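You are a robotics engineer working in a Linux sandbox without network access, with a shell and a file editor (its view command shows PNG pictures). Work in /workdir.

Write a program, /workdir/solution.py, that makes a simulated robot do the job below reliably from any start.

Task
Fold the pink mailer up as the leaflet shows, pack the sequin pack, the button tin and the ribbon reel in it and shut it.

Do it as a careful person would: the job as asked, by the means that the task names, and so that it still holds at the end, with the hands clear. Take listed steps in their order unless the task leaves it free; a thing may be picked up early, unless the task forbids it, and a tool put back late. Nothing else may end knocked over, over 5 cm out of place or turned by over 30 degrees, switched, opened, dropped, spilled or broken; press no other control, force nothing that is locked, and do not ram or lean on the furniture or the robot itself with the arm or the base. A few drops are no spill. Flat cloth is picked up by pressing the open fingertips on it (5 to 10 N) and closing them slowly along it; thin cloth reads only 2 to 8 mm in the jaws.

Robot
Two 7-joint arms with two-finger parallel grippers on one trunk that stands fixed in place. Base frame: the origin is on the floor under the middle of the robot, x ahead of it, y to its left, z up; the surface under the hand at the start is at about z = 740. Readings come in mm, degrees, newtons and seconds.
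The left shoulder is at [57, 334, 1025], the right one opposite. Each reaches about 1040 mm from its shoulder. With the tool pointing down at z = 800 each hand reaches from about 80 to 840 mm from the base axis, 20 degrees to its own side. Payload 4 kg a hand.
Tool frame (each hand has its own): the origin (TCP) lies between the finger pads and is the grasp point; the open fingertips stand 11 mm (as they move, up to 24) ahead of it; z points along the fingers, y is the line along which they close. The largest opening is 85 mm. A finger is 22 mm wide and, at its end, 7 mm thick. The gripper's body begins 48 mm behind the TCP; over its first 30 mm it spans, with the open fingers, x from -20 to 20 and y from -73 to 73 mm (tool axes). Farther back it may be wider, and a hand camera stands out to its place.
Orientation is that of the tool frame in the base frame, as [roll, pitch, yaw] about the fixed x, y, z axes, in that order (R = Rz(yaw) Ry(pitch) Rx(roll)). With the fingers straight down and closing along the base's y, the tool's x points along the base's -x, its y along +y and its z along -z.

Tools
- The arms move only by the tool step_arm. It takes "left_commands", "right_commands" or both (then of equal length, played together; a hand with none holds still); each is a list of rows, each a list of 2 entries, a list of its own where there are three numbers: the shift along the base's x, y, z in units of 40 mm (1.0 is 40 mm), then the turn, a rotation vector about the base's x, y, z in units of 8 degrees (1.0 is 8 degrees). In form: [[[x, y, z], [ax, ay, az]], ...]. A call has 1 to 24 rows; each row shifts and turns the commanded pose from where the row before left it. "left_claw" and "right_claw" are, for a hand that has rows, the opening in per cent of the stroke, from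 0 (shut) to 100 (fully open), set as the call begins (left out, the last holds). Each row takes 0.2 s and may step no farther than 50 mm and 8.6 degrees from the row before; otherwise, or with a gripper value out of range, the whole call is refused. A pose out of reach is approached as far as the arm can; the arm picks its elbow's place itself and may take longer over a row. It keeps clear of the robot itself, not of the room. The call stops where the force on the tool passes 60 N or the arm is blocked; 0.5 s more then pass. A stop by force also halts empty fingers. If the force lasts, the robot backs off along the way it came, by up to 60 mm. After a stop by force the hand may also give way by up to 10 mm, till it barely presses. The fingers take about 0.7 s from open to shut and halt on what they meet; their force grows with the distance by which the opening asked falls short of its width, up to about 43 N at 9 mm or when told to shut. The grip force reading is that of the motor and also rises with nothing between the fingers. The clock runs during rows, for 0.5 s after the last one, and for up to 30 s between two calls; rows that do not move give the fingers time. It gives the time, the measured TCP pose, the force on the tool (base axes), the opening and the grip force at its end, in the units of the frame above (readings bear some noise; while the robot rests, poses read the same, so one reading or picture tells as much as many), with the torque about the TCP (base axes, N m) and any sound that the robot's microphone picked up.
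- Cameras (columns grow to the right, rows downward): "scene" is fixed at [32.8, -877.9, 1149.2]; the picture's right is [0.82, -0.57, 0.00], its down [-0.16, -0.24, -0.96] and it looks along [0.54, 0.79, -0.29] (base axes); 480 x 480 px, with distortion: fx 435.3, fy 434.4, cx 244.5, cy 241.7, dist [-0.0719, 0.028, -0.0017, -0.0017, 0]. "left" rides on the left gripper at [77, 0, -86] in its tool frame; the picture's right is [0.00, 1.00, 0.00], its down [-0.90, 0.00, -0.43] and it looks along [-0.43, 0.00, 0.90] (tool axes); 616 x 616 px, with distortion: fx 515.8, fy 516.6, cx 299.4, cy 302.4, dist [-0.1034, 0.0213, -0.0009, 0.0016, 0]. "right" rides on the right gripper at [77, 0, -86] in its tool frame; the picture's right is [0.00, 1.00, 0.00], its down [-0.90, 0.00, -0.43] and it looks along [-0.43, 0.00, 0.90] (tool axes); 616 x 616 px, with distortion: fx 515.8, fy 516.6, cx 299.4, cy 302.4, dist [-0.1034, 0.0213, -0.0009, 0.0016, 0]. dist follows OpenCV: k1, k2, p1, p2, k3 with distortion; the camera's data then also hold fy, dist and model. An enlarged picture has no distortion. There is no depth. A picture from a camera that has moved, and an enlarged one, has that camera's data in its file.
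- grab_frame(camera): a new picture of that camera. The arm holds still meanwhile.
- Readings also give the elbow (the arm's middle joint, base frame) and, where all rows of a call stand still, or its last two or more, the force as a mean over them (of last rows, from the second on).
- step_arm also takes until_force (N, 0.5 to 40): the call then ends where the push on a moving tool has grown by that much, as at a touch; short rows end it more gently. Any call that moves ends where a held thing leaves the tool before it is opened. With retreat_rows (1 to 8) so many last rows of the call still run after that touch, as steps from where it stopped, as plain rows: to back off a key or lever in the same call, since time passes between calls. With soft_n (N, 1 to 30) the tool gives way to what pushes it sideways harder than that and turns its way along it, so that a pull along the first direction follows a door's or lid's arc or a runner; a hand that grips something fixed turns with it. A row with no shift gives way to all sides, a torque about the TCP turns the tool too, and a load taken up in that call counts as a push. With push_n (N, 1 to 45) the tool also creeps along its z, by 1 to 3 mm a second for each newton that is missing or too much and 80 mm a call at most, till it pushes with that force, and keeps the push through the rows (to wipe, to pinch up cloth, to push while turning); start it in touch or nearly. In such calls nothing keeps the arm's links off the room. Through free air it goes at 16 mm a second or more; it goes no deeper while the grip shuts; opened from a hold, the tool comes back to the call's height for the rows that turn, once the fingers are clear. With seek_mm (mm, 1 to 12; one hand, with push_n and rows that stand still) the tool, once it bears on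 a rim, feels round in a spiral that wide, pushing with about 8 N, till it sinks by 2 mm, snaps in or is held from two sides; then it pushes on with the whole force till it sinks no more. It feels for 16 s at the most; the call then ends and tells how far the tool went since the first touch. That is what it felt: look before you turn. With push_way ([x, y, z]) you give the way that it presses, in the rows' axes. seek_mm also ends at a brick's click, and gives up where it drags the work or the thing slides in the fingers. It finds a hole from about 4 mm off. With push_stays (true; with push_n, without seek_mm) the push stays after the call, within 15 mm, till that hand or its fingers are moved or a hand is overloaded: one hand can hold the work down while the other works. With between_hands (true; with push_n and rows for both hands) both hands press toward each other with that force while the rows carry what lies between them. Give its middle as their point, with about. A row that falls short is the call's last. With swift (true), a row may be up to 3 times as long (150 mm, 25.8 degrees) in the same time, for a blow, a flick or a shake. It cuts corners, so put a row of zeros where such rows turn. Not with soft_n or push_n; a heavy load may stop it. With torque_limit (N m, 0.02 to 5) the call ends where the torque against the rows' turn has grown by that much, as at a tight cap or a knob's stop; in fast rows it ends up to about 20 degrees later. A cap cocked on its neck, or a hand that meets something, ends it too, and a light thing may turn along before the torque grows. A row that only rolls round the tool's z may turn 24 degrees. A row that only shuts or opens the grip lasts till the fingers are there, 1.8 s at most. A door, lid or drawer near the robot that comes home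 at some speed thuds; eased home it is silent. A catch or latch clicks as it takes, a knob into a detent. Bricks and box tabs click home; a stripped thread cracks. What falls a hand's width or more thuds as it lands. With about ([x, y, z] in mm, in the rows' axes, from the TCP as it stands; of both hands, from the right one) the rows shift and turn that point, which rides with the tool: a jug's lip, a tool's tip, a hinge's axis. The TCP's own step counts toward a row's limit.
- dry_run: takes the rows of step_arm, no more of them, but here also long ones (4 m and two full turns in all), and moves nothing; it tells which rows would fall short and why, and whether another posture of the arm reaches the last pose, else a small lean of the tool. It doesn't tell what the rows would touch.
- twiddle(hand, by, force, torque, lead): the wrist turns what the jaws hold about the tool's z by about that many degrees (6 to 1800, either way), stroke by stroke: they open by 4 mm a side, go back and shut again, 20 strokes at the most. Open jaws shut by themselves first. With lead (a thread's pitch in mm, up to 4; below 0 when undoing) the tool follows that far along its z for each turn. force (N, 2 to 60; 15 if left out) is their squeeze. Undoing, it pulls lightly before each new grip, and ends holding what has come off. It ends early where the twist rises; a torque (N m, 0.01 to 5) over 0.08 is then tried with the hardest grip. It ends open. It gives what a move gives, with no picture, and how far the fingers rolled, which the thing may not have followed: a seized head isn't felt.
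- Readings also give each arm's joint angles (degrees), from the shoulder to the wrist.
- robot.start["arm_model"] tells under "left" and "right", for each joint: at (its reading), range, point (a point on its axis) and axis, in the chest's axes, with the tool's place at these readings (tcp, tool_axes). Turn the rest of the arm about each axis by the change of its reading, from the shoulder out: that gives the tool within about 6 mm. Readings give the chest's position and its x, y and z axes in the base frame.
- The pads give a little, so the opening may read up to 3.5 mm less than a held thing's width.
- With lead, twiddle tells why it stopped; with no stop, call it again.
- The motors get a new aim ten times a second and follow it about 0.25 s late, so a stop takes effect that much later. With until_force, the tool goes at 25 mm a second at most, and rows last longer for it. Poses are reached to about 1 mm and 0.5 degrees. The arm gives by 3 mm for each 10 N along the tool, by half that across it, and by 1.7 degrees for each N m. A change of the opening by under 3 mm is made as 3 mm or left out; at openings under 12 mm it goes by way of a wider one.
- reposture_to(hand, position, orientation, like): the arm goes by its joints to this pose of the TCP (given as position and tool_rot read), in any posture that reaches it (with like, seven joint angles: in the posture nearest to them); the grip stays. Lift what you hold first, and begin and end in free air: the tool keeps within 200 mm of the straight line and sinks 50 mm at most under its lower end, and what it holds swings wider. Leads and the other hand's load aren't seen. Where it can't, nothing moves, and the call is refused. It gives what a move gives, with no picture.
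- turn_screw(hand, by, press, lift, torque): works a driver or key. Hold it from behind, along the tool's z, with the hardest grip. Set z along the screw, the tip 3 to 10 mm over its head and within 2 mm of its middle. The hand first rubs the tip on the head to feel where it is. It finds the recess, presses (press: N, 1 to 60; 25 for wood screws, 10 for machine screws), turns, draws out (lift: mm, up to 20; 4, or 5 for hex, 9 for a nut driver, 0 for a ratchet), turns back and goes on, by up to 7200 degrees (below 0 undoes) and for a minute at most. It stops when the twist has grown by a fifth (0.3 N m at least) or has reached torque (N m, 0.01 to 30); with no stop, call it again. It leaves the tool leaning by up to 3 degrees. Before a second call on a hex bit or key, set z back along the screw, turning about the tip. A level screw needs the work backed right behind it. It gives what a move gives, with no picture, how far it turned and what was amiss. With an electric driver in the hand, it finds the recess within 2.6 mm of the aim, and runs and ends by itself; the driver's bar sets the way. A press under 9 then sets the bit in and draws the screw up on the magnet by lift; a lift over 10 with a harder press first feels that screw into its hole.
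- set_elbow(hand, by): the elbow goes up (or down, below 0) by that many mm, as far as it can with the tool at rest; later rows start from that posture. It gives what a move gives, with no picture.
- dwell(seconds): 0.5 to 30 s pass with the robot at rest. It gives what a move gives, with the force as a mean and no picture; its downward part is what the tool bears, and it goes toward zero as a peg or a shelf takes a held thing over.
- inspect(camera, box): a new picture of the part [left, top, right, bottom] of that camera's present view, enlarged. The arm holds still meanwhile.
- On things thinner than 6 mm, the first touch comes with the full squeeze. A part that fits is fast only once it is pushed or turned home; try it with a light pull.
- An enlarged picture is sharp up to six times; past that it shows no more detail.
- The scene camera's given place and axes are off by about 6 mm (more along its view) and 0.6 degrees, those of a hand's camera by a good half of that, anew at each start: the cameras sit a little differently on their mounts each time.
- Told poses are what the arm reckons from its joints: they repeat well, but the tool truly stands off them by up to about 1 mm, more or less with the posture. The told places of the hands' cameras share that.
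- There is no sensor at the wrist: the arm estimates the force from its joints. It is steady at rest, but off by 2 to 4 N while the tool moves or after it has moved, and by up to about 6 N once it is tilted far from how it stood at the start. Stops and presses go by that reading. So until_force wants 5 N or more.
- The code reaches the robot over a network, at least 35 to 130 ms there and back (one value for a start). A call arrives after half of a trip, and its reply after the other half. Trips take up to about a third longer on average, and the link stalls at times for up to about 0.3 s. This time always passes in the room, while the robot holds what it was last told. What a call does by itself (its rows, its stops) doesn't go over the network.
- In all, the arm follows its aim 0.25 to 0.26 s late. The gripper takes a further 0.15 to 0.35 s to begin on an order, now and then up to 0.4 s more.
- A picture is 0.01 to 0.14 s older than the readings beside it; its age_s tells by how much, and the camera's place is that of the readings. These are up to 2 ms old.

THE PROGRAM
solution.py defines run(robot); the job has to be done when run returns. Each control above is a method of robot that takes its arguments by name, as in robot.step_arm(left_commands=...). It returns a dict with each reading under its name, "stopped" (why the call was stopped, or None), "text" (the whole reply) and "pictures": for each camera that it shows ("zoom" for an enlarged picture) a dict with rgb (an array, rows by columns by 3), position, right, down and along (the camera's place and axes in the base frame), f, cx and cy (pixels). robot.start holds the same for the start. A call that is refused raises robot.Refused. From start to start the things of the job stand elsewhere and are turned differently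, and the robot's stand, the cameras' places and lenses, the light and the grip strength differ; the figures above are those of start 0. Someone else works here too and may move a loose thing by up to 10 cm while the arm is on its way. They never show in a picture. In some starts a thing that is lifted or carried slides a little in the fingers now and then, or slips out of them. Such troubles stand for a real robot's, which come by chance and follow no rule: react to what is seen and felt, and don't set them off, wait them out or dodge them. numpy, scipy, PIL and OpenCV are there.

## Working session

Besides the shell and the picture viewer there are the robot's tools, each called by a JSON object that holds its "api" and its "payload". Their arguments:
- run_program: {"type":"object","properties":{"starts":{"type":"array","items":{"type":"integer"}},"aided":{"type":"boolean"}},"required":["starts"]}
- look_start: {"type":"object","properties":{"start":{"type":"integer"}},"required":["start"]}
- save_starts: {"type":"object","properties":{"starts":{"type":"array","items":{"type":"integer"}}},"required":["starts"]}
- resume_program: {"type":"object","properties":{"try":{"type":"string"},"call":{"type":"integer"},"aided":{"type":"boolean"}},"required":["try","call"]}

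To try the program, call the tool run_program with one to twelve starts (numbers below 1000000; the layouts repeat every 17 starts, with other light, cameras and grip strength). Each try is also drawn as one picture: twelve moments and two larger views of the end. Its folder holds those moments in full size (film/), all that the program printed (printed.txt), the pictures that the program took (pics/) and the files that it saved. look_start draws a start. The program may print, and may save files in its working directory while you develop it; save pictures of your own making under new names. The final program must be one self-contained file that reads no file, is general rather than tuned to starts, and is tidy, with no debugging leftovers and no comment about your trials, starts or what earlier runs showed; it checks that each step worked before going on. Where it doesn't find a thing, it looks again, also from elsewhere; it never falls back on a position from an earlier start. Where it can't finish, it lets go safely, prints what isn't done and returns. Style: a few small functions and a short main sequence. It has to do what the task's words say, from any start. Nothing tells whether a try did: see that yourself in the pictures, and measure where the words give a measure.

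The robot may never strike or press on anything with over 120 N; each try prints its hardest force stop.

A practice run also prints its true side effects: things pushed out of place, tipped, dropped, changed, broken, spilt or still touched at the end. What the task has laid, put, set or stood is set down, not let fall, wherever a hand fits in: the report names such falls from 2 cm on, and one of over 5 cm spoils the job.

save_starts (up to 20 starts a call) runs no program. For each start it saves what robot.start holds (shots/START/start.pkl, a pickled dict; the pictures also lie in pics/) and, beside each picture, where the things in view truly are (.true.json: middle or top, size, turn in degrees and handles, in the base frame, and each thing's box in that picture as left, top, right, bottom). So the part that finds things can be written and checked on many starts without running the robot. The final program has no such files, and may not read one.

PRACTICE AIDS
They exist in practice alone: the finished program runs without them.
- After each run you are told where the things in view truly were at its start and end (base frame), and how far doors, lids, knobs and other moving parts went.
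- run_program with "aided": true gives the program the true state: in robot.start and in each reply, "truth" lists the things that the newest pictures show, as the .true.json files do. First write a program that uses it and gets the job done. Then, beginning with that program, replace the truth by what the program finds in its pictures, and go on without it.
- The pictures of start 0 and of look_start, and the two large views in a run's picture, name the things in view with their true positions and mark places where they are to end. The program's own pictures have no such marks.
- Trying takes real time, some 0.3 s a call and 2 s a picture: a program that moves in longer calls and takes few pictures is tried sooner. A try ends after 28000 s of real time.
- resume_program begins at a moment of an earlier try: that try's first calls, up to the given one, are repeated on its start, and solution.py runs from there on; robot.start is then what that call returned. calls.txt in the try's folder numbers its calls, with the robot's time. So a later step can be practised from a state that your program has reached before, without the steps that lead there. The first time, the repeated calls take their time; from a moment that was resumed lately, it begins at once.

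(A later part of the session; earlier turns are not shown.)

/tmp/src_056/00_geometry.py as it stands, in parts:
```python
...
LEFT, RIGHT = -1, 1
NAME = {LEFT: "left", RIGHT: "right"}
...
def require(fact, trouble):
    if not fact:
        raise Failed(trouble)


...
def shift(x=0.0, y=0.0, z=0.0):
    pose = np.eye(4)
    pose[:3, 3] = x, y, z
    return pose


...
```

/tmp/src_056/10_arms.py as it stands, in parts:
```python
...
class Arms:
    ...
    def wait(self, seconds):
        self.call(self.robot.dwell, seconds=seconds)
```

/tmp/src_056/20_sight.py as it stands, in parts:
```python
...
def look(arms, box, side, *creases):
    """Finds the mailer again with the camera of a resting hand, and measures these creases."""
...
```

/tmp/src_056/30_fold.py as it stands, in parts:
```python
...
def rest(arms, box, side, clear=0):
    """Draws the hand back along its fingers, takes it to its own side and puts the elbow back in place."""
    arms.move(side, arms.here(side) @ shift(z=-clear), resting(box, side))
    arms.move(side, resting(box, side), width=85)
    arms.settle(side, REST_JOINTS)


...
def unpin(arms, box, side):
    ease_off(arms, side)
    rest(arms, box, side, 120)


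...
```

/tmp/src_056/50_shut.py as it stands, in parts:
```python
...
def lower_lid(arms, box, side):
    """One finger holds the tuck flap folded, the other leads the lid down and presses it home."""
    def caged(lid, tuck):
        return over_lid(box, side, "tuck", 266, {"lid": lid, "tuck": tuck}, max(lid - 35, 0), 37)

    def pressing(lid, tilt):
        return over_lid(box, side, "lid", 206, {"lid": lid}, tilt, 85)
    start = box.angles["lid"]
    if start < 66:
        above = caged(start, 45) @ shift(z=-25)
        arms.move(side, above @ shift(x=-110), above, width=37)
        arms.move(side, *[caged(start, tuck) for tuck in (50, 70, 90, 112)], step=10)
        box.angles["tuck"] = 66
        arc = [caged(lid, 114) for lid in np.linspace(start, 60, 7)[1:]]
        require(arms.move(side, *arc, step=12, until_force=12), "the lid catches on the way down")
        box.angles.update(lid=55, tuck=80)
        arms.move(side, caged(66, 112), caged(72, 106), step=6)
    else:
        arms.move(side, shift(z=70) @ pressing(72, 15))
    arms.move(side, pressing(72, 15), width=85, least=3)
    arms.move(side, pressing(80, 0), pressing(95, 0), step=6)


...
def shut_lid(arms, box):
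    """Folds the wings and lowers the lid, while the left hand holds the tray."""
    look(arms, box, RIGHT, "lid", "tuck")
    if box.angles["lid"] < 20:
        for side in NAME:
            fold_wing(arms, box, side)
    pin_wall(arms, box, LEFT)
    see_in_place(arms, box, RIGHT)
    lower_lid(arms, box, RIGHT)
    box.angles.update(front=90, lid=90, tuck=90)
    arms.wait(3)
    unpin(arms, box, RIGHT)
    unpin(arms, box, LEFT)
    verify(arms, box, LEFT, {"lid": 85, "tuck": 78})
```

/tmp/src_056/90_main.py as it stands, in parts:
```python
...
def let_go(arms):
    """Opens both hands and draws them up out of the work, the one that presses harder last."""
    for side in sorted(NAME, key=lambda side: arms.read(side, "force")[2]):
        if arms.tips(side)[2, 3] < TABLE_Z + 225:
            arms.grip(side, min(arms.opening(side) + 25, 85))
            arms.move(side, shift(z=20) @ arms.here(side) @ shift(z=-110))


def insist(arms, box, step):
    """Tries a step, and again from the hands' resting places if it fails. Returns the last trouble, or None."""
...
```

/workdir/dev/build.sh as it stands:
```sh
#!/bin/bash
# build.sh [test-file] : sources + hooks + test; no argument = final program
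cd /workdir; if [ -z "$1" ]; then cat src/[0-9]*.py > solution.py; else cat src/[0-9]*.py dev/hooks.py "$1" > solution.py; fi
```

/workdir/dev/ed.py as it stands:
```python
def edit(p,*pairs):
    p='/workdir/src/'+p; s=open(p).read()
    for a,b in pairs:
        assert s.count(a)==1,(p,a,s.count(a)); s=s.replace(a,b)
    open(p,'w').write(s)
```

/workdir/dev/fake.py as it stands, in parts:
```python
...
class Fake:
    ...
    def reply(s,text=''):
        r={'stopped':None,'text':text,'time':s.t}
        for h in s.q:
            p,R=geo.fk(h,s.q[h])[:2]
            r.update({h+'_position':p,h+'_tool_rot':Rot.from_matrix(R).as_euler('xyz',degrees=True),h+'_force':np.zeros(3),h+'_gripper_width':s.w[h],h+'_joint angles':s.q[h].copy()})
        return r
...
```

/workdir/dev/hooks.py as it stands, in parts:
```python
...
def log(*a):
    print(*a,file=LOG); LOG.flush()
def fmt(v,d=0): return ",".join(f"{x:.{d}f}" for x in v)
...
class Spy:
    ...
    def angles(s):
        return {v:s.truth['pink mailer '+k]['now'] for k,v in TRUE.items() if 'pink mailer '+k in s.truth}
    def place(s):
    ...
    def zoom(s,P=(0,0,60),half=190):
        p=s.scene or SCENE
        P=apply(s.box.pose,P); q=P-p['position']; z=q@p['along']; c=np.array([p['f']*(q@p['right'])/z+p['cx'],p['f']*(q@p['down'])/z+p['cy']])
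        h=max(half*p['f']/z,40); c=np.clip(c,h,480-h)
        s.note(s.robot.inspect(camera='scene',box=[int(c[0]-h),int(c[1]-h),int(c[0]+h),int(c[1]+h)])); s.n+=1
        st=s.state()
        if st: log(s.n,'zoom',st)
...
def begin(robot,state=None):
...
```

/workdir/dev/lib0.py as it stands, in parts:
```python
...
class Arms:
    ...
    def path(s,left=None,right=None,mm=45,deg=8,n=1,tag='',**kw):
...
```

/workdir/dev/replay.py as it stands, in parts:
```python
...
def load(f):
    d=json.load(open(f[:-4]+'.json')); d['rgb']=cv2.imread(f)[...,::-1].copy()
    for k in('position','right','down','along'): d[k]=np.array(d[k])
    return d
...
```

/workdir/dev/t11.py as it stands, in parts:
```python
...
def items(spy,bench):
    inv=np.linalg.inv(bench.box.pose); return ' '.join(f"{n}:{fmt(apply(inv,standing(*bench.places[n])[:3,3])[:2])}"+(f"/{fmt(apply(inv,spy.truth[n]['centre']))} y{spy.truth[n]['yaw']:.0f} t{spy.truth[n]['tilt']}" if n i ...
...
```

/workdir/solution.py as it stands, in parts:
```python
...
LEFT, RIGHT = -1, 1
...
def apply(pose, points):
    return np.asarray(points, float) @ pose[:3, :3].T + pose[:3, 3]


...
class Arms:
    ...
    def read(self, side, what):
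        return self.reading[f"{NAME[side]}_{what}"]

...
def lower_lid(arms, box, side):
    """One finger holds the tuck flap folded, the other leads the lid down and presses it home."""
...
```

View /tmp/d.png

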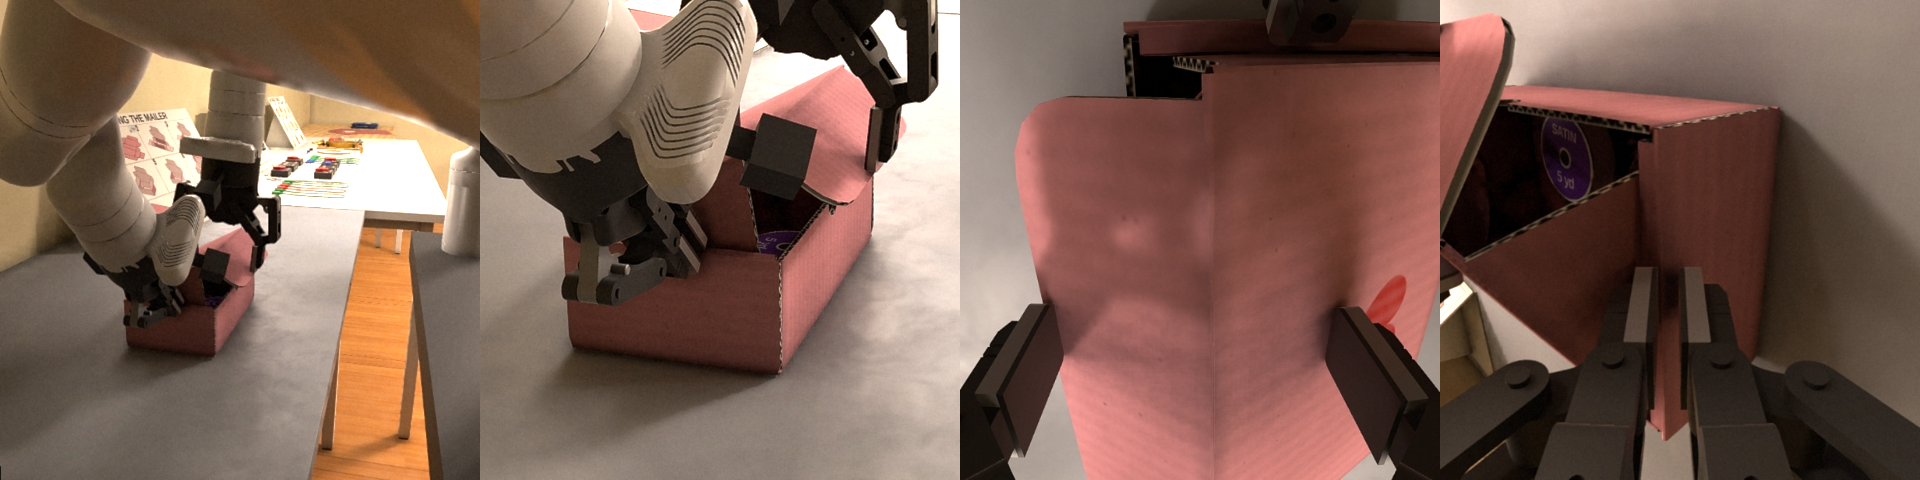

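```bash
cd /workdir && cat > dev/t14.py <<'E'
import pickle
def run(robot):
    spy,arms,box=begin(robot); spy.Refused=robot.Refused
    place,angles,_,arms.mounts=pickle.load(open('/tmp/pre_75.pkl','rb'))
    box.place[:]=place; box.angles=dict(angles); arms.width[RIGHT]=85
    log('start',fmt(box.place,1),{k:round(v) for k,v in box.angles.items()})
    spy.zoom((0,0,80),150); log('true place',fmt(spy.place(),1))
    spy.film=lambda n,k: True
    real=arms.move
    def move(side,*path,**o):
        try: return real(side,*path,**o)
        finally: log('   aimed',fmt(apply(np.linalg.inv(box.pose),path[-1][:3,3])),'rot',spy.reply.get('right_tool_rot'),'M',spy.reply.get('right_moment'),'w',spy.reply.get('right_gripper_width'))
    arms.move=move
    try: lower_lid(arms,box,RIGHT)
    except Failed as e: log('FAILED',e)
E
cp /tmp/pre_75.pkl dev/pre_75.pkl; sed -i 's#/tmp/pre_75.pkl#/workdir/dev/pre_75.pkl#' dev/t14.py; dev/build.sh dev/t14.py; python3 -c "import ast;ast.parse(open('solution.py').read())"
```

```text
(no output)
```

{"api": "resume_program", "payload": {"try": "056_start75", "call": 436, "aided": true}}

```text
start 75: the program ran to its end; ended at 801 s after 13 calls; force stops 0; side effects: trim mailer lid is still touched; trim mailer left roll is still touched; picture: runs/058_start75/film.png
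truly, at the start (base frame, mm): pink mailer middle [597.0, 58.0, 741.0], turned 128.0 degrees; sequin pack middle [521.0, 323.0, 748.0], turned 134.0 degrees; pink mailer inside top [594.0, 55.0, 743.0], turned 128.0 degrees; button tin middle [483.0, -467.0, 748.0], turned 8.0 degrees; ribbon reel middle [429.0, -342.0, 748.0], turned 82.0 degrees; pink mailer right outer wall middle [518.0, 161.0, 741.0], turned to -0.0 degrees (shut 90.0, open 0.0); pink mailer right wall top middle [496.0, 189.0, 741.0], turned to 0.0 degrees (shut 90.0, open 0.0); pink mailer right back ear middle [452.0, 100.0, 741.0], turned to 0.0 degrees (shut 90.0, open 0.0); pink mailer right front ear middle [594.0, 208.0, 741.0], turned to -0.0 degrees (shut 90.0, open 0.0); pink mailer right inner wall middle [475.0, 216.0, 741.0], turned to 0.0 degrees (shut 90.0, open 0.0); pink mailer back wall middle [525.0, 3.0, 741.0], turned to -0.0 degrees (shut 90.0, open 0.0); pink mailer front wall middle [668.0, 113.0, 741.0], turned to 0.0 degrees (shut 90.0, open 0.0); pink mailer right lid wing middle [387.0, 36.0, 741.0], turned to 0.0 degrees (shut 90.0, open 0.0); pink mailer lid middle [455.0, -51.0, 741.0], turned to -0.0 degrees (shut 90.0, open 0.0); pink mailer left lid wing middle [521.0, -139.0, 741.0], turned to 0.0 degrees (shut 90.0, open 0.0); pink mailer left outer wall middle [676.0, -45.0, 741.0], turned to -0.0 degrees (shut 90.0, open 0.0)
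truly, at the end (base frame, mm): pink mailer middle [481.0, 131.0, 741.0], turned -90.0 degrees; sequin pack middle [513.0, 132.0, 751.0], turned 90.0 degrees; pink mailer inside top [485.0, 131.0, 743.0], turned -90.0 degrees; pink mailer left wall top middle [482.0, 226.0, 804.0], turned to 93.0 degrees (shut 90.0, open 0.0); pink mailer front wall middle [422.0, 132.0, 773.0], turned to 89.5 degrees (shut 90.0, open 0.0); pink mailer tuck flap middle [425.0, 132.0, 772.0], turned to 88.1 degrees (shut 90.0, open 0.0); pink mailer left outer wall middle [482.0, 229.0, 773.0], turned to 90.4 degrees (shut 90.0, open 0.0); pink mailer left lid wing middle [483.0, 219.0, 779.0], turned to 89.2 degrees (shut 90.0, open 0.0); pink mailer left inner wall middle [482.0, 222.0, 773.0], turned to 86.4 degrees (shut 90.0, open 0.0); pink mailer left front ear middle [449.0, 226.0, 772.0], turned to 90.1 degrees (shut 90.0, open 0.0); pink mailer left back ear middle [514.0, 226.0, 771.0], turned to 90.1 degrees (shut 90.0, open 0.0); pink mailer lid middle [482.0, 131.0, 802.0], turned to 91.4 degrees (shut 90.0, open 0.0); pink mailer right front ear middle [448.0, 37.0, 772.0], turned to 89.5 degrees (shut 90.0, open 0.0); pink mailer right lid wing middle [482.0, 44.0, 779.0], turned to 89.1 degrees (shut 90.0, open 0.0); pink mailer right wall top middle [481.0, 36.0, 805.0], turned to 89.7 degrees (shut 90.0, open 0.0); pink mailer right inner wall middle [481.0, 40.0, 774.0], turned to 89.6 degrees (shut 90.0, open 0.0)
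truly, parts that move: pink mailer right outer wall turns from 90 (shut) to 0 (open) degrees: -0 at the start, -0.2 to 90.4 on the way, 89.6 at the end; pink mailer right wall top turns from 90 (shut) to 0 (open) degrees: 0 at the start, -0.4 to 92.2 on the way, 89.7 at the end; pink mailer right back ear turns from 90 (shut) to 0 (open) degrees: 0 at the start, -13.7 to 139.5 on the way, 89.5 at the end; pink mailer right front ear turns from 90 (shut) to 0 (open) degrees: -0 at the start, -20.5 to 142.7 on the way, 89.5 at the end; pink mailer right inner wall turns from 90 (shut) to 0 (open) degrees: 0 at the start, 0 to 109.2 on the way, 89.6 at the end; pink mailer back wall turns from 90 (shut) to 0 (open) degrees: -0 at the start, -0 to 90 on the way, 90 at the end; pink mailer front wall turns from 90 (shut) to 0 (open) degrees: 0 at the start, 0 to 143.8 on the way, 89.5 at the end; pink mailer right lid wing turns from 90 (shut) to 0 (open) degrees: 0 at the start, 0 to 153.4 on the way, 89.1 at the end
```

```bash
cd /workdir; dev/build.sh; cat runs/058_start75/log.txt | cut -c1-260; cat runs/058_start75/printed.txt; ls runs/058_start75/pics
```

```text
start 479.5,134.2,-90.3 {'floor': 0, 'front': 90, 'back': 91, 'lid': -3, 'tuck': 55, 'left outer': 90, 'left top': 90, 'left inner': 90, 'left front ear': 90, 'left back ear': 90, 'left wing': 86, 'right outer': 90, 'right top': 90, 'right inner': 90, 'right f
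1 zoom M481,132,741,-90,0 F=90 B=90 lid=-1 tuck=54 Lt=93 Li=86 Lo=90 Lw=89 Lfe=90 Lbe=90 Rw=89
true place 480.9,132.5,-90.2
2 lower_lid t786 l(-97,-8,61) F-8,-4,30 r(-11,60,227) F1,0,2 w37.5 
   aimed -10,61,226 rot [179.9, -0.2, 89.6] M [0.12, -0.11, 0.1] w 37.5
4 lower_lid t789 r(-10,51,173) F1,-2,8 lid=2 tuck=101
   aimed -10,52,170 rot [-179.9, -0.4, 89.7] M [-0.02, -0.05, 0.14] w 38.1
6 lower_lid t794 r(-10,-31,99) F1,-2,5 lid=63 tuck=104 Rt=90
   aimed -10,-30,98 rot [155.0, -0.1, 89.8] M [0.03, 0.44, 0.08] w 38.4
8 lower_lid t797 r(-9,-38,80) F2,3,5 lid=72 tuck=102
   aimed -10,-39,79 rot [142.7, 0.1, 89.6] M [0.08, 0.06, 0.16] w 37.5
10 lower_lid t798 r(-10,-63,79) F0,0,1 w84.9 lid=76 tuck=100 Rfe=90
   aimed -10,-63,79 rot [164.6, 0.0, 89.9] M [0.03, -0.04, 0.06] w 84.9
12 lower_lid t800 r(-10,-66,61) F1,1,9 M481,131,741,-90,0 lid=91 tuck=88
   aimed -10,-68,57 rot [179.2, 0.0, 89.7] M [-0.01, -0.47, 0.05] w 86.1
489_right.json
489_right.png
490_zoom.json
490_zoom.png
492_zoom.json
492_zoom.png
494_zoom.json
494_zoom.png
496_zoom.json
496_zoom.png
498_zoom.json
498_zoom.png
501_zoom.json
501_zoom.png
503_zoom.json
503_zoom.png
```

```bash
cd /workdir && sed -i 's/box.place\[:\]=place;/box.place[:]=place+OFF;/' dev/t14.py && sed -i '1a OFF=np.array([-2,0,0])' dev/t14.py && dev/build.sh dev/t14.py
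```

```text
(no output)
```

{"api": "resume_program", "payload": {"try": "056_start75", "call": 436, "aided": true}}

```text
start 75: the program ran to its end; ended at 800 s after 13 calls; force stops 0; side effects: trim mailer lid is still touched; trim mailer left roll is still touched; picture: runs/059_start75/film.png
truly, at the start (base frame, mm): pink mailer middle [597.0, 58.0, 741.0], turned 128.0 degrees; sequin pack middle [521.0, 323.0, 748.0], turned 134.0 degrees; pink mailer inside top [594.0, 55.0, 743.0], turned 128.0 degrees; button tin middle [483.0, -467.0, 748.0], turned 8.0 degrees; ribbon reel middle [429.0, -342.0, 748.0], turned 82.0 degrees; pink mailer right outer wall middle [518.0, 161.0, 741.0], turned to -0.0 degrees (shut 90.0, open 0.0); pink mailer right wall top middle [496.0, 189.0, 741.0], turned to 0.0 degrees (shut 90.0, open 0.0); pink mailer right back ear middle [452.0, 100.0, 741.0], turned to 0.0 degrees (shut 90.0, open 0.0); pink mailer right front ear middle [594.0, 208.0, 741.0], turned to -0.0 degrees (shut 90.0, open 0.0); pink mailer right inner wall middle [475.0, 216.0, 741.0], turned to 0.0 degrees (shut 90.0, open 0.0); pink mailer back wall middle [525.0, 3.0, 741.0], turned to -0.0 degrees (shut 90.0, open 0.0); pink mailer front wall middle [668.0, 113.0, 741.0], turned to 0.0 degrees (shut 90.0, open 0.0); pink mailer right lid wing middle [387.0, 36.0, 741.0], turned to 0.0 degrees (shut 90.0, open 0.0); pink mailer lid middle [455.0, -51.0, 741.0], turned to -0.0 degrees (shut 90.0, open 0.0); pink mailer left lid wing middle [521.0, -139.0, 741.0], turned to 0.0 degrees (shut 90.0, open 0.0); pink mailer left outer wall middle [676.0, -45.0, 741.0], turned to -0.0 degrees (shut 90.0, open 0.0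)
truly, at the end (base frame, mm): pink mailer middle [481.0, 131.0, 741.0], turned -90.0 degrees; sequin pack middle [513.0, 132.0, 751.0], turned 90.0 degrees; pink mailer inside top [485.0, 131.0, 743.0], turned -90.0 degrees; button tin middle [465.0, 187.0, 751.0], turned 9.0 degrees; ribbon reel middle [456.0, 110.0, 751.0], turned 82.0 degrees; pink mailer left wall top middle [482.0, 226.0, 804.0], turned to 93.0 degrees (shut 90.0, open 0.0); pink mailer tuck flap middle [402.0, 132.0, 793.0], turned to 39.6 degrees (shut 90.0, open 0.0); pink mailer left lid wing middle [480.0, 219.0, 784.0], turned to 89.1 degrees (shut 90.0, open 0.0); pink mailer front wall middle [422.0, 132.0, 773.0], turned to 89.0 degrees (shut 90.0, open 0.0); pink mailer left outer wall middle [482.0, 230.0, 773.0], turned to 90.4 degrees (shut 90.0, open 0.0); pink mailer left inner wall middle [482.0, 222.0, 773.0], turned to 86.4 degrees (shut 90.0, open 0.0); pink mailer left front ear middle [449.0, 227.0, 772.0], turned to 90.1 degrees (shut 90.0, open 0.0); pink mailer lid middle [481.0, 131.0, 807.0], turned to 86.2 degrees (shut 90.0, open 0.0); pink mailer right front ear middle [447.0, 37.0, 772.0], turned to 89.5 degrees (shut 90.0, open 0.0); pink mailer right lid wing middle [479.0, 44.0, 784.0], turned to 88.9 degrees (shut 90.0, open 0.0); pink mailer right wall top middle [480.0, 36.0, 805.0], turned to 89.5 degrees (shut 90.0, open 0.0)
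truly, parts that move: pink mailer right outer wall turns from 90 (shut) to 0 (open) degrees: -0 at the start, -0 to -0 on the way, -0 at the end; pink mailer right wall top turns from 90 (shut) to 0 (open) degrees: 0 at the start, 0 to 89.8 on the way, 89.5 at the end; pink mailer right back ear turns from 90 (shut) to 0 (open) degrees: 0 at the start, 0 to 0 on the way, 0 at the end; pink mailer right front ear turns from 90 (shut) to 0 (open) degrees: -0 at the start, -0 to 89.5 on the way, 89.5 at the end; pink mailer right inner wall turns from 90 (shut) to 0 (open) degrees: 0 at the start, 0 to 0 on the way, 0 at the end; pink mailer back wall turns from 90 (shut) to 0 (open) degrees: -0 at the start, -0 to 90 on the way, 90 at the end; pink mailer front wall turns from 90 (shut) to 0 (open) degrees: 0 at the start, 0 to 91.2 on the way, 89 at the end; pink mailer right lid wing turns from 90 (shut) to 0 (open) degrees: 0 at the start, 0 to 88.9 on the way, 88.9 at the end
```

```bash
cd /workdir; dev/build.sh; tail -n +3 runs/059_start75/log.txt | cut -c1-260; grep -l "def lower_lid" src/*
```

```text
true place 480.9,132.5,-90.2
2 lower_lid t786 l(-97,-6,61) F-7,-4,30 r(-10,61,227) F1,-0,2 w37.5 
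   aimed -10,61,226 rot [179.7, 0.1, 89.5] M [0.03, -0.17, 0.15] w 37.5
4 lower_lid t788 r(-11,51,173) F-1,-1,7 lid=3 tuck=100
   aimed -10,52,170 rot [180.0, -0.2, 89.6] M [0.0, 0.06, 0.11] w 38.1
6 lower_lid t794 r(-10,-31,100) F1,-3,5 lid=61 Rt=90
   aimed -10,-30,98 rot [155.1, 0.0, 89.7] M [0.1, 0.17, 0.07] w 38.4
8 lower_lid t797 r(-11,-35,95) F3,2,24 F=91 tuck=102
   aimed -10,-39,79 rot [142.4, -0.5, 89.5] M [0.01, 0.21, 0.26] w 45.9
10 lower_lid t798 r(-8,-62,79) F1,2,2 w85.2 F=88 lid=71 tuck=59 Rfe=90
   aimed -10,-63,79 rot [164.2, 0.0, 89.5] M [-0.03, -0.01, 0.15] w 85.2
12 lower_lid t800 r(-10,-64,66) F3,2,16 M481,131,741,-90,0 F=89 lid=86 tuck=40
   aimed -10,-68,57 rot [178.6, -0.3, 89.6] M [-0.12, -0.63, 0.01] w 86.4
src/50_shut.py
```

```bash
cd /workdir && python3 - <<'E'
exec(open('dev/ed.py').read())
edit('50_shut.py',
('arc = [caged(lid, 114) for lid in np.linspace(start, 60, 7)[1:]]','arc = [caged(lid, np.interp(lid, (30, 55), (114, 128))) for lid in np.linspace(start, 60, 7)[1:]]'),
('arms.move(side, caged(66, 112), caged(72, 106), step=6)','require(arms.move(side, caged(66, 124), caged(72, 110), step=6, until_force=12), "the tuck flap catches on the front wall")'))
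E
cat >> dev/t14.py <<'E'
    else:
        box.angles.update(front=90, lid=90, tuck=90); arms.wait(3)
        arms.goal[LEFT]=shift(z=-8)@arms.goal[LEFT]; spy.film=None
        unpin(arms, box, RIGHT); unpin(arms, box, LEFT); spy.zoom((0,0,80),150)
        look(arms,box,LEFT,'lid','tuck'); log('SEEN',box.angles['lid'],box.angles['tuck'])
E
sed -i 's/^OFF=.*/OFF=np.array([-4,0,0])/' dev/t14.py && dev/build.sh dev/t14.py
```

```text
(no output)
```

{"api": "resume_program", "payload": {"try": "056_start75", "call": 436, "aided": true}}

```text
start 75: the program ran to its end; ended at 819 s after 25 calls; force stops 0; side effects: none; picture: runs/060_start75/film.png
truly, at the start (base frame, mm): pink mailer middle [597.0, 58.0, 741.0], turned 128.0 degrees; sequin pack middle [521.0, 323.0, 748.0], turned 134.0 degrees; pink mailer inside top [594.0, 55.0, 743.0], turned 128.0 degrees; button tin middle [483.0, -467.0, 748.0], turned 8.0 degrees; ribbon reel middle [429.0, -342.0, 748.0], turned 82.0 degrees; pink mailer right outer wall middle [518.0, 161.0, 741.0], turned to -0.0 degrees (shut 90.0, open 0.0); pink mailer right wall top middle [496.0, 189.0, 741.0], turned to 0.0 degrees (shut 90.0, open 0.0); pink mailer right back ear middle [452.0, 100.0, 741.0], turned to 0.0 degrees (shut 90.0, open 0.0); pink mailer right front ear middle [594.0, 208.0, 741.0], turned to -0.0 degrees (shut 90.0, open 0.0); pink mailer right inner wall middle [475.0, 216.0, 741.0], turned to 0.0 degrees (shut 90.0, open 0.0); pink mailer back wall middle [525.0, 3.0, 741.0], turned to -0.0 degrees (shut 90.0, open 0.0); pink mailer front wall middle [668.0, 113.0, 741.0], turned to 0.0 degrees (shut 90.0, open 0.0); pink mailer right lid wing middle [387.0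, 36.0, 741.0], turned to 0.0 degrees (shut 90.0, open 0.0); pink mailer lid middle [455.0, -51.0, 741.0], turned to -0.0 degrees (shut 90.0, open 0.0); pink mailer left lid wing middle [521.0, -139.0, 741.0], turned to 0.0 degrees (shut 90.0, open 0.0); pink mailer left outer wall middle [676.0, -45.0, 741.0], turned to -0.0 degrees (shut 90.0, open 0.0)
truly, at the end (base frame, mm): pink mailer middle [481.0, 131.0, 741.0], turned -90.0 degrees; pink mailer right wall top middle [481.0, 36.0, 805.0], turned to 89.7 degrees (shut 90.0, open 0.0); pink mailer left wall top middle [482.0, 226.0, 804.0], turned to 93.0 degrees (shut 90.0, open 0.0); pink mailer right outer wall middle [481.0, 32.0, 773.0], turned to 89.6 degrees (shut 90.0, open 0.0); pink mailer right lid wing middle [482.0, 44.0, 779.0], turned to 89.1 degrees (shut 90.0, open 0.0); pink mailer right front ear middle [448.0, 36.0, 772.0], turned to 89.5 degrees (shut 90.0, open 0.0); pink mailer right inner wall middle [481.0, 40.0, 774.0], turned to 89.6 degrees (shut 90.0, open 0.0); pink mailer left outer wall middle [482.0, 229.0, 773.0], turned to 89.6 degrees (shut 90.0, open 0.0); pink mailer left lid wing middle [483.0, 218.0, 779.0], turned to 89.1 degrees (shut 90.0, open 0.0); pink mailer left front ear middle [449.0, 226.0, 772.0], turned to 89.5 degrees (shut 90.0, open 0.0); pink mailer left inner wall middle [482.0, 222.0, 773.0], turned to 86.4 degrees (shut 90.0, open 0.0); pink mailer lid middle [482.0, 131.0, 802.0], turned to 91.3 degrees (shut 90.0, open 0.0); pink mailer front wall middle [422.0, 131.0, 773.0], turned to 89.4 degrees (shut 90.0, open 0.0); pink mailer tuck flap middle [425.0, 131.0, 772.0], turned to 88.3 degrees (shut 90.0, open 0.0); pink mailer back wall middle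 [540.0, 131.0, 773.0], turned to 91.0 degrees (shut 90.0, open 0.0)
truly, parts that move: pink mailer right outer wall turns from 90 (shut) to 0 (open) degrees: -0 at the start, -0 to 89.6 on the way, 89.6 at the end; pink mailer right wall top turns from 90 (shut) to 0 (open) degrees: 0 at the start, 0 to 89.8 on the way, 89.7 at the end; pink mailer right back ear turns from 90 (shut) to 0 (open) degrees: 0 at the start, 0 to 89.5 on the way, 89.5 at the end; pink mailer right front ear turns from 90 (shut) to 0 (open) degrees: -0 at the start, -0 to 89.5 on the way, 89.5 at the end; pink mailer right inner wall turns from 90 (shut) to 0 (open) degrees: 0 at the start, 0 to 89.6 on the way, 89.6 at the end; pink mailer back wall turns from 90 (shut) to 0 (open) degrees: -0 at the start, -0 to 91 on the way, 91 at the end; pink mailer front wall turns from 90 (shut) to 0 (open) degrees: 0 at the start, 0 to 89.6 on the way, 89.4 at the end; pink mailer right lid wing turns from 90 (shut) to 0 (open) degrees: 0 at the start, 0 to 89.1 on the way, 89.1 at the end
```

```bash
cd /workdir && tail -n +3 runs/060_start75/log.txt | grep -v aimed | cut -c1-200; sed -i 's/^OFF=.*/OFF=np.array([5,0,0])/' dev/t14.py && dev/build.sh dev/t14.py
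```

```text
true place 480.9,132.5,-90.2
2 lower_lid t786 l(-97,-4,61) F-7,-4,30 r(-10,60,226) F1,0,2 w37.5 
4 lower_lid t789 r(-10,51,172) F1,-1,6 lid=3 tuck=101
6 lower_lid t794 r(-10,-24,99) F0,-2,4 lid=61 tuck=110 Rt=90
8 lower_lid t796 r(-9,-34,80) F-1,4,5 lid=71 tuck=103
10 lower_lid t798 r(-10,-64,79) F1,0,1 w85.2 lid=75 tuck=101 Rfe=90
11 zoom M481,131,741,-90,0
12 lower_lid t800 r(-10,-66,60) F2,2,8 lid=91 tuck=88
14 run t804 
16 ease_off t805 r(-9,-68,92) F1,1,0 
17 rest t809 r(210,-14,234) F1,2,2 B=91
18 rest t810 r(210,-14,234) F1,2,2 w84.9 
19 rest t811 r(210,-14,234) F1,1,2 
20 ease_off t812 l(-94,-4,84) F1,2,1 
21 rest t815 l(-207,-16,250) F2,1,0 Ri=90 Ro=90 Rbe=90
22 rest t817 l(-207,-17,249) F0,1,1 w85.2 
23 rest t818 l(-210,-16,235) F4,-0,1 
SEEN 90.62058543407959 90.0
```

{"api": "resume_program", "payload": {"try": "056_start75", "call": 436, "aided": true}}

```text
start 75: the program ran to its end; ended at 820 s after 25 calls; force stops 0; side effects: none; picture: runs/061_start75/film.png
truly, at the start (base frame, mm): pink mailer middle [597.0, 58.0, 741.0], turned 128.0 degrees; sequin pack middle [521.0, 323.0, 748.0], turned 134.0 degrees; pink mailer inside top [594.0, 55.0, 743.0], turned 128.0 degrees; button tin middle [483.0, -467.0, 748.0], turned 8.0 degrees; ribbon reel middle [429.0, -342.0, 748.0], turned 82.0 degrees; pink mailer right outer wall middle [518.0, 161.0, 741.0], turned to -0.0 degrees (shut 90.0, open 0.0); pink mailer right wall top middle [496.0, 189.0, 741.0], turned to 0.0 degrees (shut 90.0, open 0.0); pink mailer right back ear middle [452.0, 100.0, 741.0], turned to 0.0 degrees (shut 90.0, open 0.0); pink mailer right front ear middle [594.0, 208.0, 741.0], turned to -0.0 degrees (shut 90.0,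 open 0.0); pink mailer right inner wall middle [475.0, 216.0, 741.0], turned to 0.0 degrees (shut 90.0, open 0.0); pink mailer back wall middle [525.0, 3.0, 741.0], turned to -0.0 degrees (shut 90.0, open 0.0); pink mailer front wall middle [668.0, 113.0, 741.0], turned to 0.0 degrees (shut 90.0, open 0.0); pink mailer right lid wing middle [387.0, 36.0, 741.0], turned to 0.0 degrees (shut 90.0, open 0.0); pink mailer lid middle [455.0, -51.0, 741.0], turned to -0.0 degrees (shut 90.0, open 0.0); pink mailer left lid wing middle [521.0, -139.0, 741.0], turned to 0.0 degrees (shut 90.0, open 0.0); pink mailer left outer wall middle [676.0, -45.0, 741.0], turned to -0.0 degrees (shut 90.0, open 0.0)
truly, at the end (base frame, mm): pink mailer middle [481.0, 131.0, 741.0], turned -90.0 degrees; pink mailer right wall top middle [481.0, 36.0, 805.0], turned to 89.7 degrees (shut 90.0, open 0.0); pink mailer left wall top middle [482.0, 226.0, 804.0], turned to 93.0 degrees (shut 90.0, open 0.0); pink mailer right outer wall middle [480.0, 32.0, 773.0], turned to 89.6 degrees (shut 90.0, open 0.0); pink mailer right lid wing middle [481.0, 43.0, 779.0], turned to 89.1 degrees (shut 90.0, open 0.0); pink mailer right inner wall middle [481.0, 39.0, 774.0], turned to 89.7 degrees (shut 90.0, open 0.0); pink mailer right front ear middle [447.0, 36.0, 772.0], turned to 89.5 degrees (shut 90.0, open 0.0); pink mailer left outer wall middle [482.0, 229.0, 773.0], turned to 89.6 degrees (shut 90.0, open 0.0); pink mailer left lid wing middle [483.0, 218.0, 779.0], turned to 89.1 degrees (shut 90.0, open 0.0); pink mailer left inner wall middle [482.0, 222.0, 773.0], turned to 86.4 degrees (shut 90.0, open 0.0); pink mailer lid middle [482.0, 131.0, 802.0], turned to 91.1 degrees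 (shut 90.0, open 0.0); pink mailer front wall middle [422.0, 131.0, 773.0], turned to 89.2 degrees (shut 90.0, open 0.0); pink mailer tuck flap middle [425.0, 131.0, 772.0], turned to 88.5 degrees (shut 90.0, open 0.0); pink mailer back wall middle [540.0, 130.0, 773.0], turned to 91.1 degrees (shut 90.0, open 0.0); leaflet middle [750.0, -406.0, 873.0], turned -98.0 degrees
truly, parts that move: pink mailer right outer wall turns from 90 (shut) to 0 (open) degrees: -0 at the start, -0 to 89.6 on the way, 89.6 at the end; pink mailer right wall top turns from 90 (shut) to 0 (open) degrees: 0 at the start, 0 to 89.7 on the way, 89.7 at the end; pink mailer right back ear turns from 90 (shut) to 0 (open) degrees: 0 at the start, 0 to 89.5 on the way, 89.5 at the end; pink mailer right front ear turns from 90 (shut) to 0 (open) degrees: -0 at the start, -0 to 89.5 on the way, 89.5 at the end; pink mailer right inner wall turns from 90 (shut) to 0 (open) degrees: 0 at the start, 0 to 89.7 on the way, 89.7 at the end; pink mailer back wall turns from 90 (shut) to 0 (open) degrees: -0 at the start, -0 to 91.1 on the way, 91.1 at the end; pink mailer front wall turns from 90 (shut) to 0 (open) degrees: 0 at the start, 0 to 89.6 on the way, 89.2 at the end; pink mailer right lid wing turns from 90 (shut) to 0 (open) degrees: 0 at the start, 0 to 89.1 on the way, 89.1 at the end
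```

```bash
cd /workdir && tail -n +3 runs/061_start75/log.txt | grep -v aimed | cut -c1-200
```

```text
true place 480.9,132.5,-90.2
2 lower_lid t786 l(-97,-13,61) F-7,-4,30 r(-10,60,226) F1,-0,2 w37.5 
4 lower_lid t789 r(-10,51,175) F0,-1,8 lid=2 tuck=100
6 lower_lid t795 r(-10,-22,100) F-0,0,5 lid=54 tuck=124
8 lower_lid t797 r(-9,-35,79) F-0,4,4 lid=69 tuck=116 Rt=90
10 lower_lid t799 r(-10,-64,79) F-1,0,1 w85.2 M481,131,741,-90,0 lid=74 tuck=102 Rfe=90
12 lower_lid t801 r(-10,-66,61) F2,2,10 lid=91 tuck=88
14 run t804 
16 ease_off t806 r(-10,-68,92) F1,1,1 
17 rest t809 r(209,-14,234) F2,1,3 B=91
18 rest t810 r(209,-14,234) F2,1,3 w85.2 
19 rest t812 r(210,-14,234) F2,0,2 
20 ease_off t813 l(-94,-12,84) F1,1,1 
21 rest t816 l(-207,-16,249) F1,0,0 Ri=90 Ro=90 Rbe=90
22 rest t818 l(-207,-16,249) F0,1,2 w85.2 
23 rest t819 l(-210,-16,235) F1,1,2 
SEEN 83.34725667423857 90.0
```

```bash
cd /workdir && python3 - <<'E'
exec(open('dev/ed.py').read())
edit('50_shut.py',('{"lid": 85, "tuck": 78}','{"lid": 80, "tuck": 78}'))
s=open('dev/t14.py').read()
s=s.replace("except Failed as e: log('FAILED',e)","""except Failed as e:
        log('FAILED',e); spy.film=None; let_go(arms)
        for side in NAME: rest(arms,box,side)
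        spy.zoom((0,0,80),150)
        log('RETRY',insist(arms,box,partial(shut_lid,arms,box)),box.angles['lid'],box.angles['tuck'])
        arms.wait(30); arms.wait(30); spy.zoom((0,0,80),150); log(spy.angles())""")
open('dev/t14.py','w').write(s)
E
sed -i 's/^OFF=.*/OFF=np.array([-10,0,0])/' dev/t14.py && dev/build.sh dev/t14.py
```

```text
(no output)
```

{"api": "resume_program", "payload": {"try": "056_start75", "call": 436, "aided": true}}

```text
start 75: the program ran to its end; ended at 914 s after 45 calls; force stops 0; side effects: none; picture: runs/062_start75/film.png
truly, at the start (base frame, mm): pink mailer middle [597.0, 58.0, 741.0], turned 128.0 degrees; sequin pack middle [521.0, 323.0, 748.0], turned 134.0 degrees; pink mailer inside top [594.0, 55.0, 743.0], turned 128.0 degrees; button tin middle [483.0, -467.0, 748.0], turned 8.0 degrees; ribbon reel middle [429.0, -342.0, 748.0], turned 82.0 degrees; pink mailer right outer wall middle [518.0, 161.0, 741.0], turned to -0.0 degrees (shut 90.0, open 0.0); pink mailer right wall top middle [496.0, 189.0, 741.0], turned to 0.0 degrees (shut 90.0, open 0.0); pink mailer right back ear middle [452.0, 100.0, 741.0], turned to 0.0 degrees (shut 90.0, open 0.0); pink mailer right front ear middle [594.0, 208.0, 741.0], turned to -0.0 degrees (shut 90.0, open 0.0); pink mailer right inner wall middle [475.0, 216.0, 741.0], turned to 0.0 degrees (shut 90.0, open 0.0); pink mailer back wall middle [525.0, 3.0, 741.0], turned to -0.0 degrees (shut 90.0, open 0.0); pink mailer front wall middle [668.0, 113.0, 741.0], turned to 0.0 degrees (shut 90.0, open 0.0); pink mailer right lid wing middle [387.0, 36.0, 741.0], turned to 0.0 degrees (shut 90.0, open 0.0); pink mailer lid middle [455.0,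 -51.0, 741.0], turned to -0.0 degrees (shut 90.0, open 0.0); pink mailer left lid wing middle [521.0, -139.0, 741.0], turned to 0.0 degrees (shut 90.0, open 0.0); pink mailer left outer wall middle [676.0, -45.0, 741.0], turned to -0.0 degrees (shut 90.0, open 0.0)
truly, at the end (base frame, mm): pink mailer middle [488.0, 129.0, 741.0], turned -90.0 degrees; pink mailer right wall top middle [488.0, 34.0, 805.0], turned to 89.6 degrees (shut 90.0, open 0.0); pink mailer left wall top middle [489.0, 224.0, 804.0], turned to 92.8 degrees (shut 90.0, open 0.0); pink mailer right outer wall middle [488.0, 31.0, 773.0], turned to 89.6 degrees (shut 90.0, open 0.0); pink mailer right lid wing middle [489.0, 42.0, 779.0], turned to 89.1 degrees (shut 90.0, open 0.0); pink mailer right inner wall middle [488.0, 38.0, 774.0], turned to 89.7 degrees (shut 90.0, open 0.0); pink mailer left outer wall middle [489.0, 228.0, 773.0], turned to 89.6 degrees (shut 90.0, open 0.0); pink mailer left lid wing middle [490.0, 217.0, 779.0], turned to 89.1 degrees (shut 90.0, open 0.0); pink mailer left inner wall middle [489.0, 221.0, 773.0], turned to 86.5 degrees (shut 90.0, open 0.0); pink mailer lid middle [489.0, 129.0, 802.0], turned to 91.5 degrees (shut 90.0, open 0.0); pink mailer front wall middle [429.0, 130.0, 773.0], turned to 89.6 degrees (shut 90.0, open 0.0); pink mailer tuck flap middle [432.0, 130.0, 772.0], turned to 88.1 degrees (shut 90.0, open 0.0); pink mailer back wall middle [547.0, 129.0, 773.0], turned to 90.8 degrees (shut 90.0, open 0.0); leaflet middle [750.0, -406.0, 873.0], turned -98.0 degrees
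truly, parts that move: pink mailer right outer wall turns from 90 (shut) to 0 (open) degrees: -0 at the start, -0 to 89.6 on the way, 89.6 at the end; pink mailer right wall top turns from 90 (shut) to 0 (open) degrees: 0 at the start, 0 to 89.8 on the way, 89.6 at the end; pink mailer right back ear turns from 90 (shut) to 0 (open) degrees: 0 at the start, 0 to 89.5 on the way, 89.5 at the end; pink mailer right front ear turns from 90 (shut) to 0 (open) degrees: -0 at the start, -0 to 89.5 on the way, 89.5 at the end; pink mailer right inner wall turns from 90 (shut) to 0 (open) degrees: 0 at the start, 0 to 89.7 on the way, 89.7 at the end; pink mailer back wall turns from 90 (shut) to 0 (open) degrees: -0 at the start, -0 to 91.2 on the way, 90.8 at the end; pink mailer front wall turns from 90 (shut) to 0 (open) degrees: 0 at the start, 0 to 89.7 on the way, 89.6 at the end; pink mailer right lid wing turns from 90 (shut) to 0 (open) degrees: 0 at the start, 0 to 89.1 on the way, 89.1 at the end
```

```bash
cd /workdir && tail -n +3 runs/062_start75/log.txt | grep -v aimed | cut -c1-250; cat runs/062_start75/printed.txt; dev/build.sh; diff keep/solution_056.py solution.py
```

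```text
true place 480.9,132.5,-90.2
2 lower_lid t786 l(-97,2,61) F-8,-4,30 r(-10,61,226) F0,-1,2 w37.5 
4 lower_lid t789 r(-10,51,172) F0,-0,6 lid=3 tuck=100
6 lower_lid t794 r(-10,-23,99) F1,-1,4 lid=60 Rt=90
8 lower_lid t796 l(-97,4,62) F-0,1,4 r(-9,-23,98) F1,1,5 M483,130,741,-90,0 stopped in row 5 (right hand): the force on the tool changed by as much as was asked; the commanded pose now lies on the row's line, as far along as the tool go
FAILED the tuck flap catches on the front wall
10 let_go t798 l(-97,3,61) F-1,1,2 w30.9 M484,130,741,-90,0 Lw=105
11 let_go t800 l(-172,4,162) F0,2,0 B=91 Lw=89
12 let_go t801 r(-10,-25,97) F2,-0,3 w63.6 M488,131,741,-90,0 lid=62 tuck=81 Rfe=90
13 let_go t802 r(-10,-83,210) F-1,2,1 M487,131,741,-91,0 lid=34 tuck=59
14 rest t805 l(-210,-16,234) F1,0,1 
15 rest t807 l(-210,-16,234) F-0,1,2 w85.2 
16 rest t808 l(-210,-16,235) F1,-1,1 
17 rest t811 r(209,-16,234) F1,-1,2 Ri=90 Ro=90
18 rest t812 r(209,-15,233) F2,-1,3 w85.2 
19 rest t814 r(210,-14,235) F2,-0,2 
22 pin_wall t818 l(-101,-9,72) F2,0,2 w7.2 
23 pin_wall t820 l(-96,-10,61) F-8,-4,27 
25 lower_lid t823 r(-10,-19,190) F0,-0,2 w36.9 M488,131,741,-91,0
26 lower_lid t825 r(-10,-9,135) F1,-3,5 tuck=102
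27 lower_lid t828 r(-10,-24,99) F0,-1,4 M488,130,741,-90,0 B=90 lid=60 tuck=116
28 lower_lid t830 r(-10,-37,80) F0,3,4 lid=72 tuck=102
29 lower_lid t831 r(-10,-64,79) F-0,1,1 w85.2 lid=76 tuck=100 Lt=94
30 lower_lid t833 r(-10,-68,61) F-0,1,8 lid=92 tuck=88
31 shut_lid t837 
32 ease_off t838 r(-9,-69,92) F0,-1,2 
33 rest t840 r(209,-13,236) F1,1,3 
34 rest t841 r(210,-13,236) F1,1,2 w85.2 
35 rest t842 r(210,-13,235) F2,1,3 
36 ease_off t843 l(-93,-11,84) F0,2,0 M488,129,741,-90,0 Lt=93
37 rest t847 l(-211,-17,235) F2,2,0 Rbe=90
38 rest t848 l(-210,-17,235) F-1,1,2 w85.2 
39 rest t850 l(-210,-17,235) F1,1,1 
40 rest t851 l(-210,-17,235) F1,1,1 
41 rest t852 l(-210,-17,235) F1,1,1 w85.2 
RETRY None 84.04823414114944 90.0
43 run t883 
44 run t913 
{'front': 89.6, 'back': 90.8, 'lid': 91.5, 'tuck': 88.1, 'left top': 92.8, 'left inner': 86.5, 'left outer': 89.6, 'left wing': 89.1, 'left front ear': 89.5, 'left back ear': 89.5, 'right top': 89.6, 'right inner': 89.7, 'right outer': 89.6, 'right w
1158c1158
<         arc = [caged(lid, 114) for lid in np.linspace(start, 60, 7)[1:]]
---
>         arc = [caged(lid, np.interp(lid, (30, 55), (114, 128))) for lid in np.linspace(start, 60, 7)[1:]]
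1161c1161
<         arms.move(side, caged(66, 112), caged(72, 106), step=6)
---
>         require(arms.move(side, caged(66, 124), caged(72, 110), step=6, until_force=12), "the tuck flap catches on the front wall")
1192c1192
<     verify(arms, box, LEFT, {"lid": 85, "tuck": 78})
---
>     verify(arms, box, LEFT, {"lid": 80, "tuck": 78})
```

```bash
cd /workdir && dev/build.sh && cp solution.py keep/solution_063.py && cp -r src /tmp/src_063 && python3 -c "import ast;ast.parse(open('solution.py').read())" && grep -nE "open\(|pickle|truth|log\(" solution.py
```

```text
212:# Ranges of hue (0 is red, -90 yellow, 90 blue), saturation and log(brightness), all against the grey of the table.
257:        red, green, blue = cv2.split(np.log(cv2.GaussianBlur(rgb, (0, 0), 1) + 4))
```

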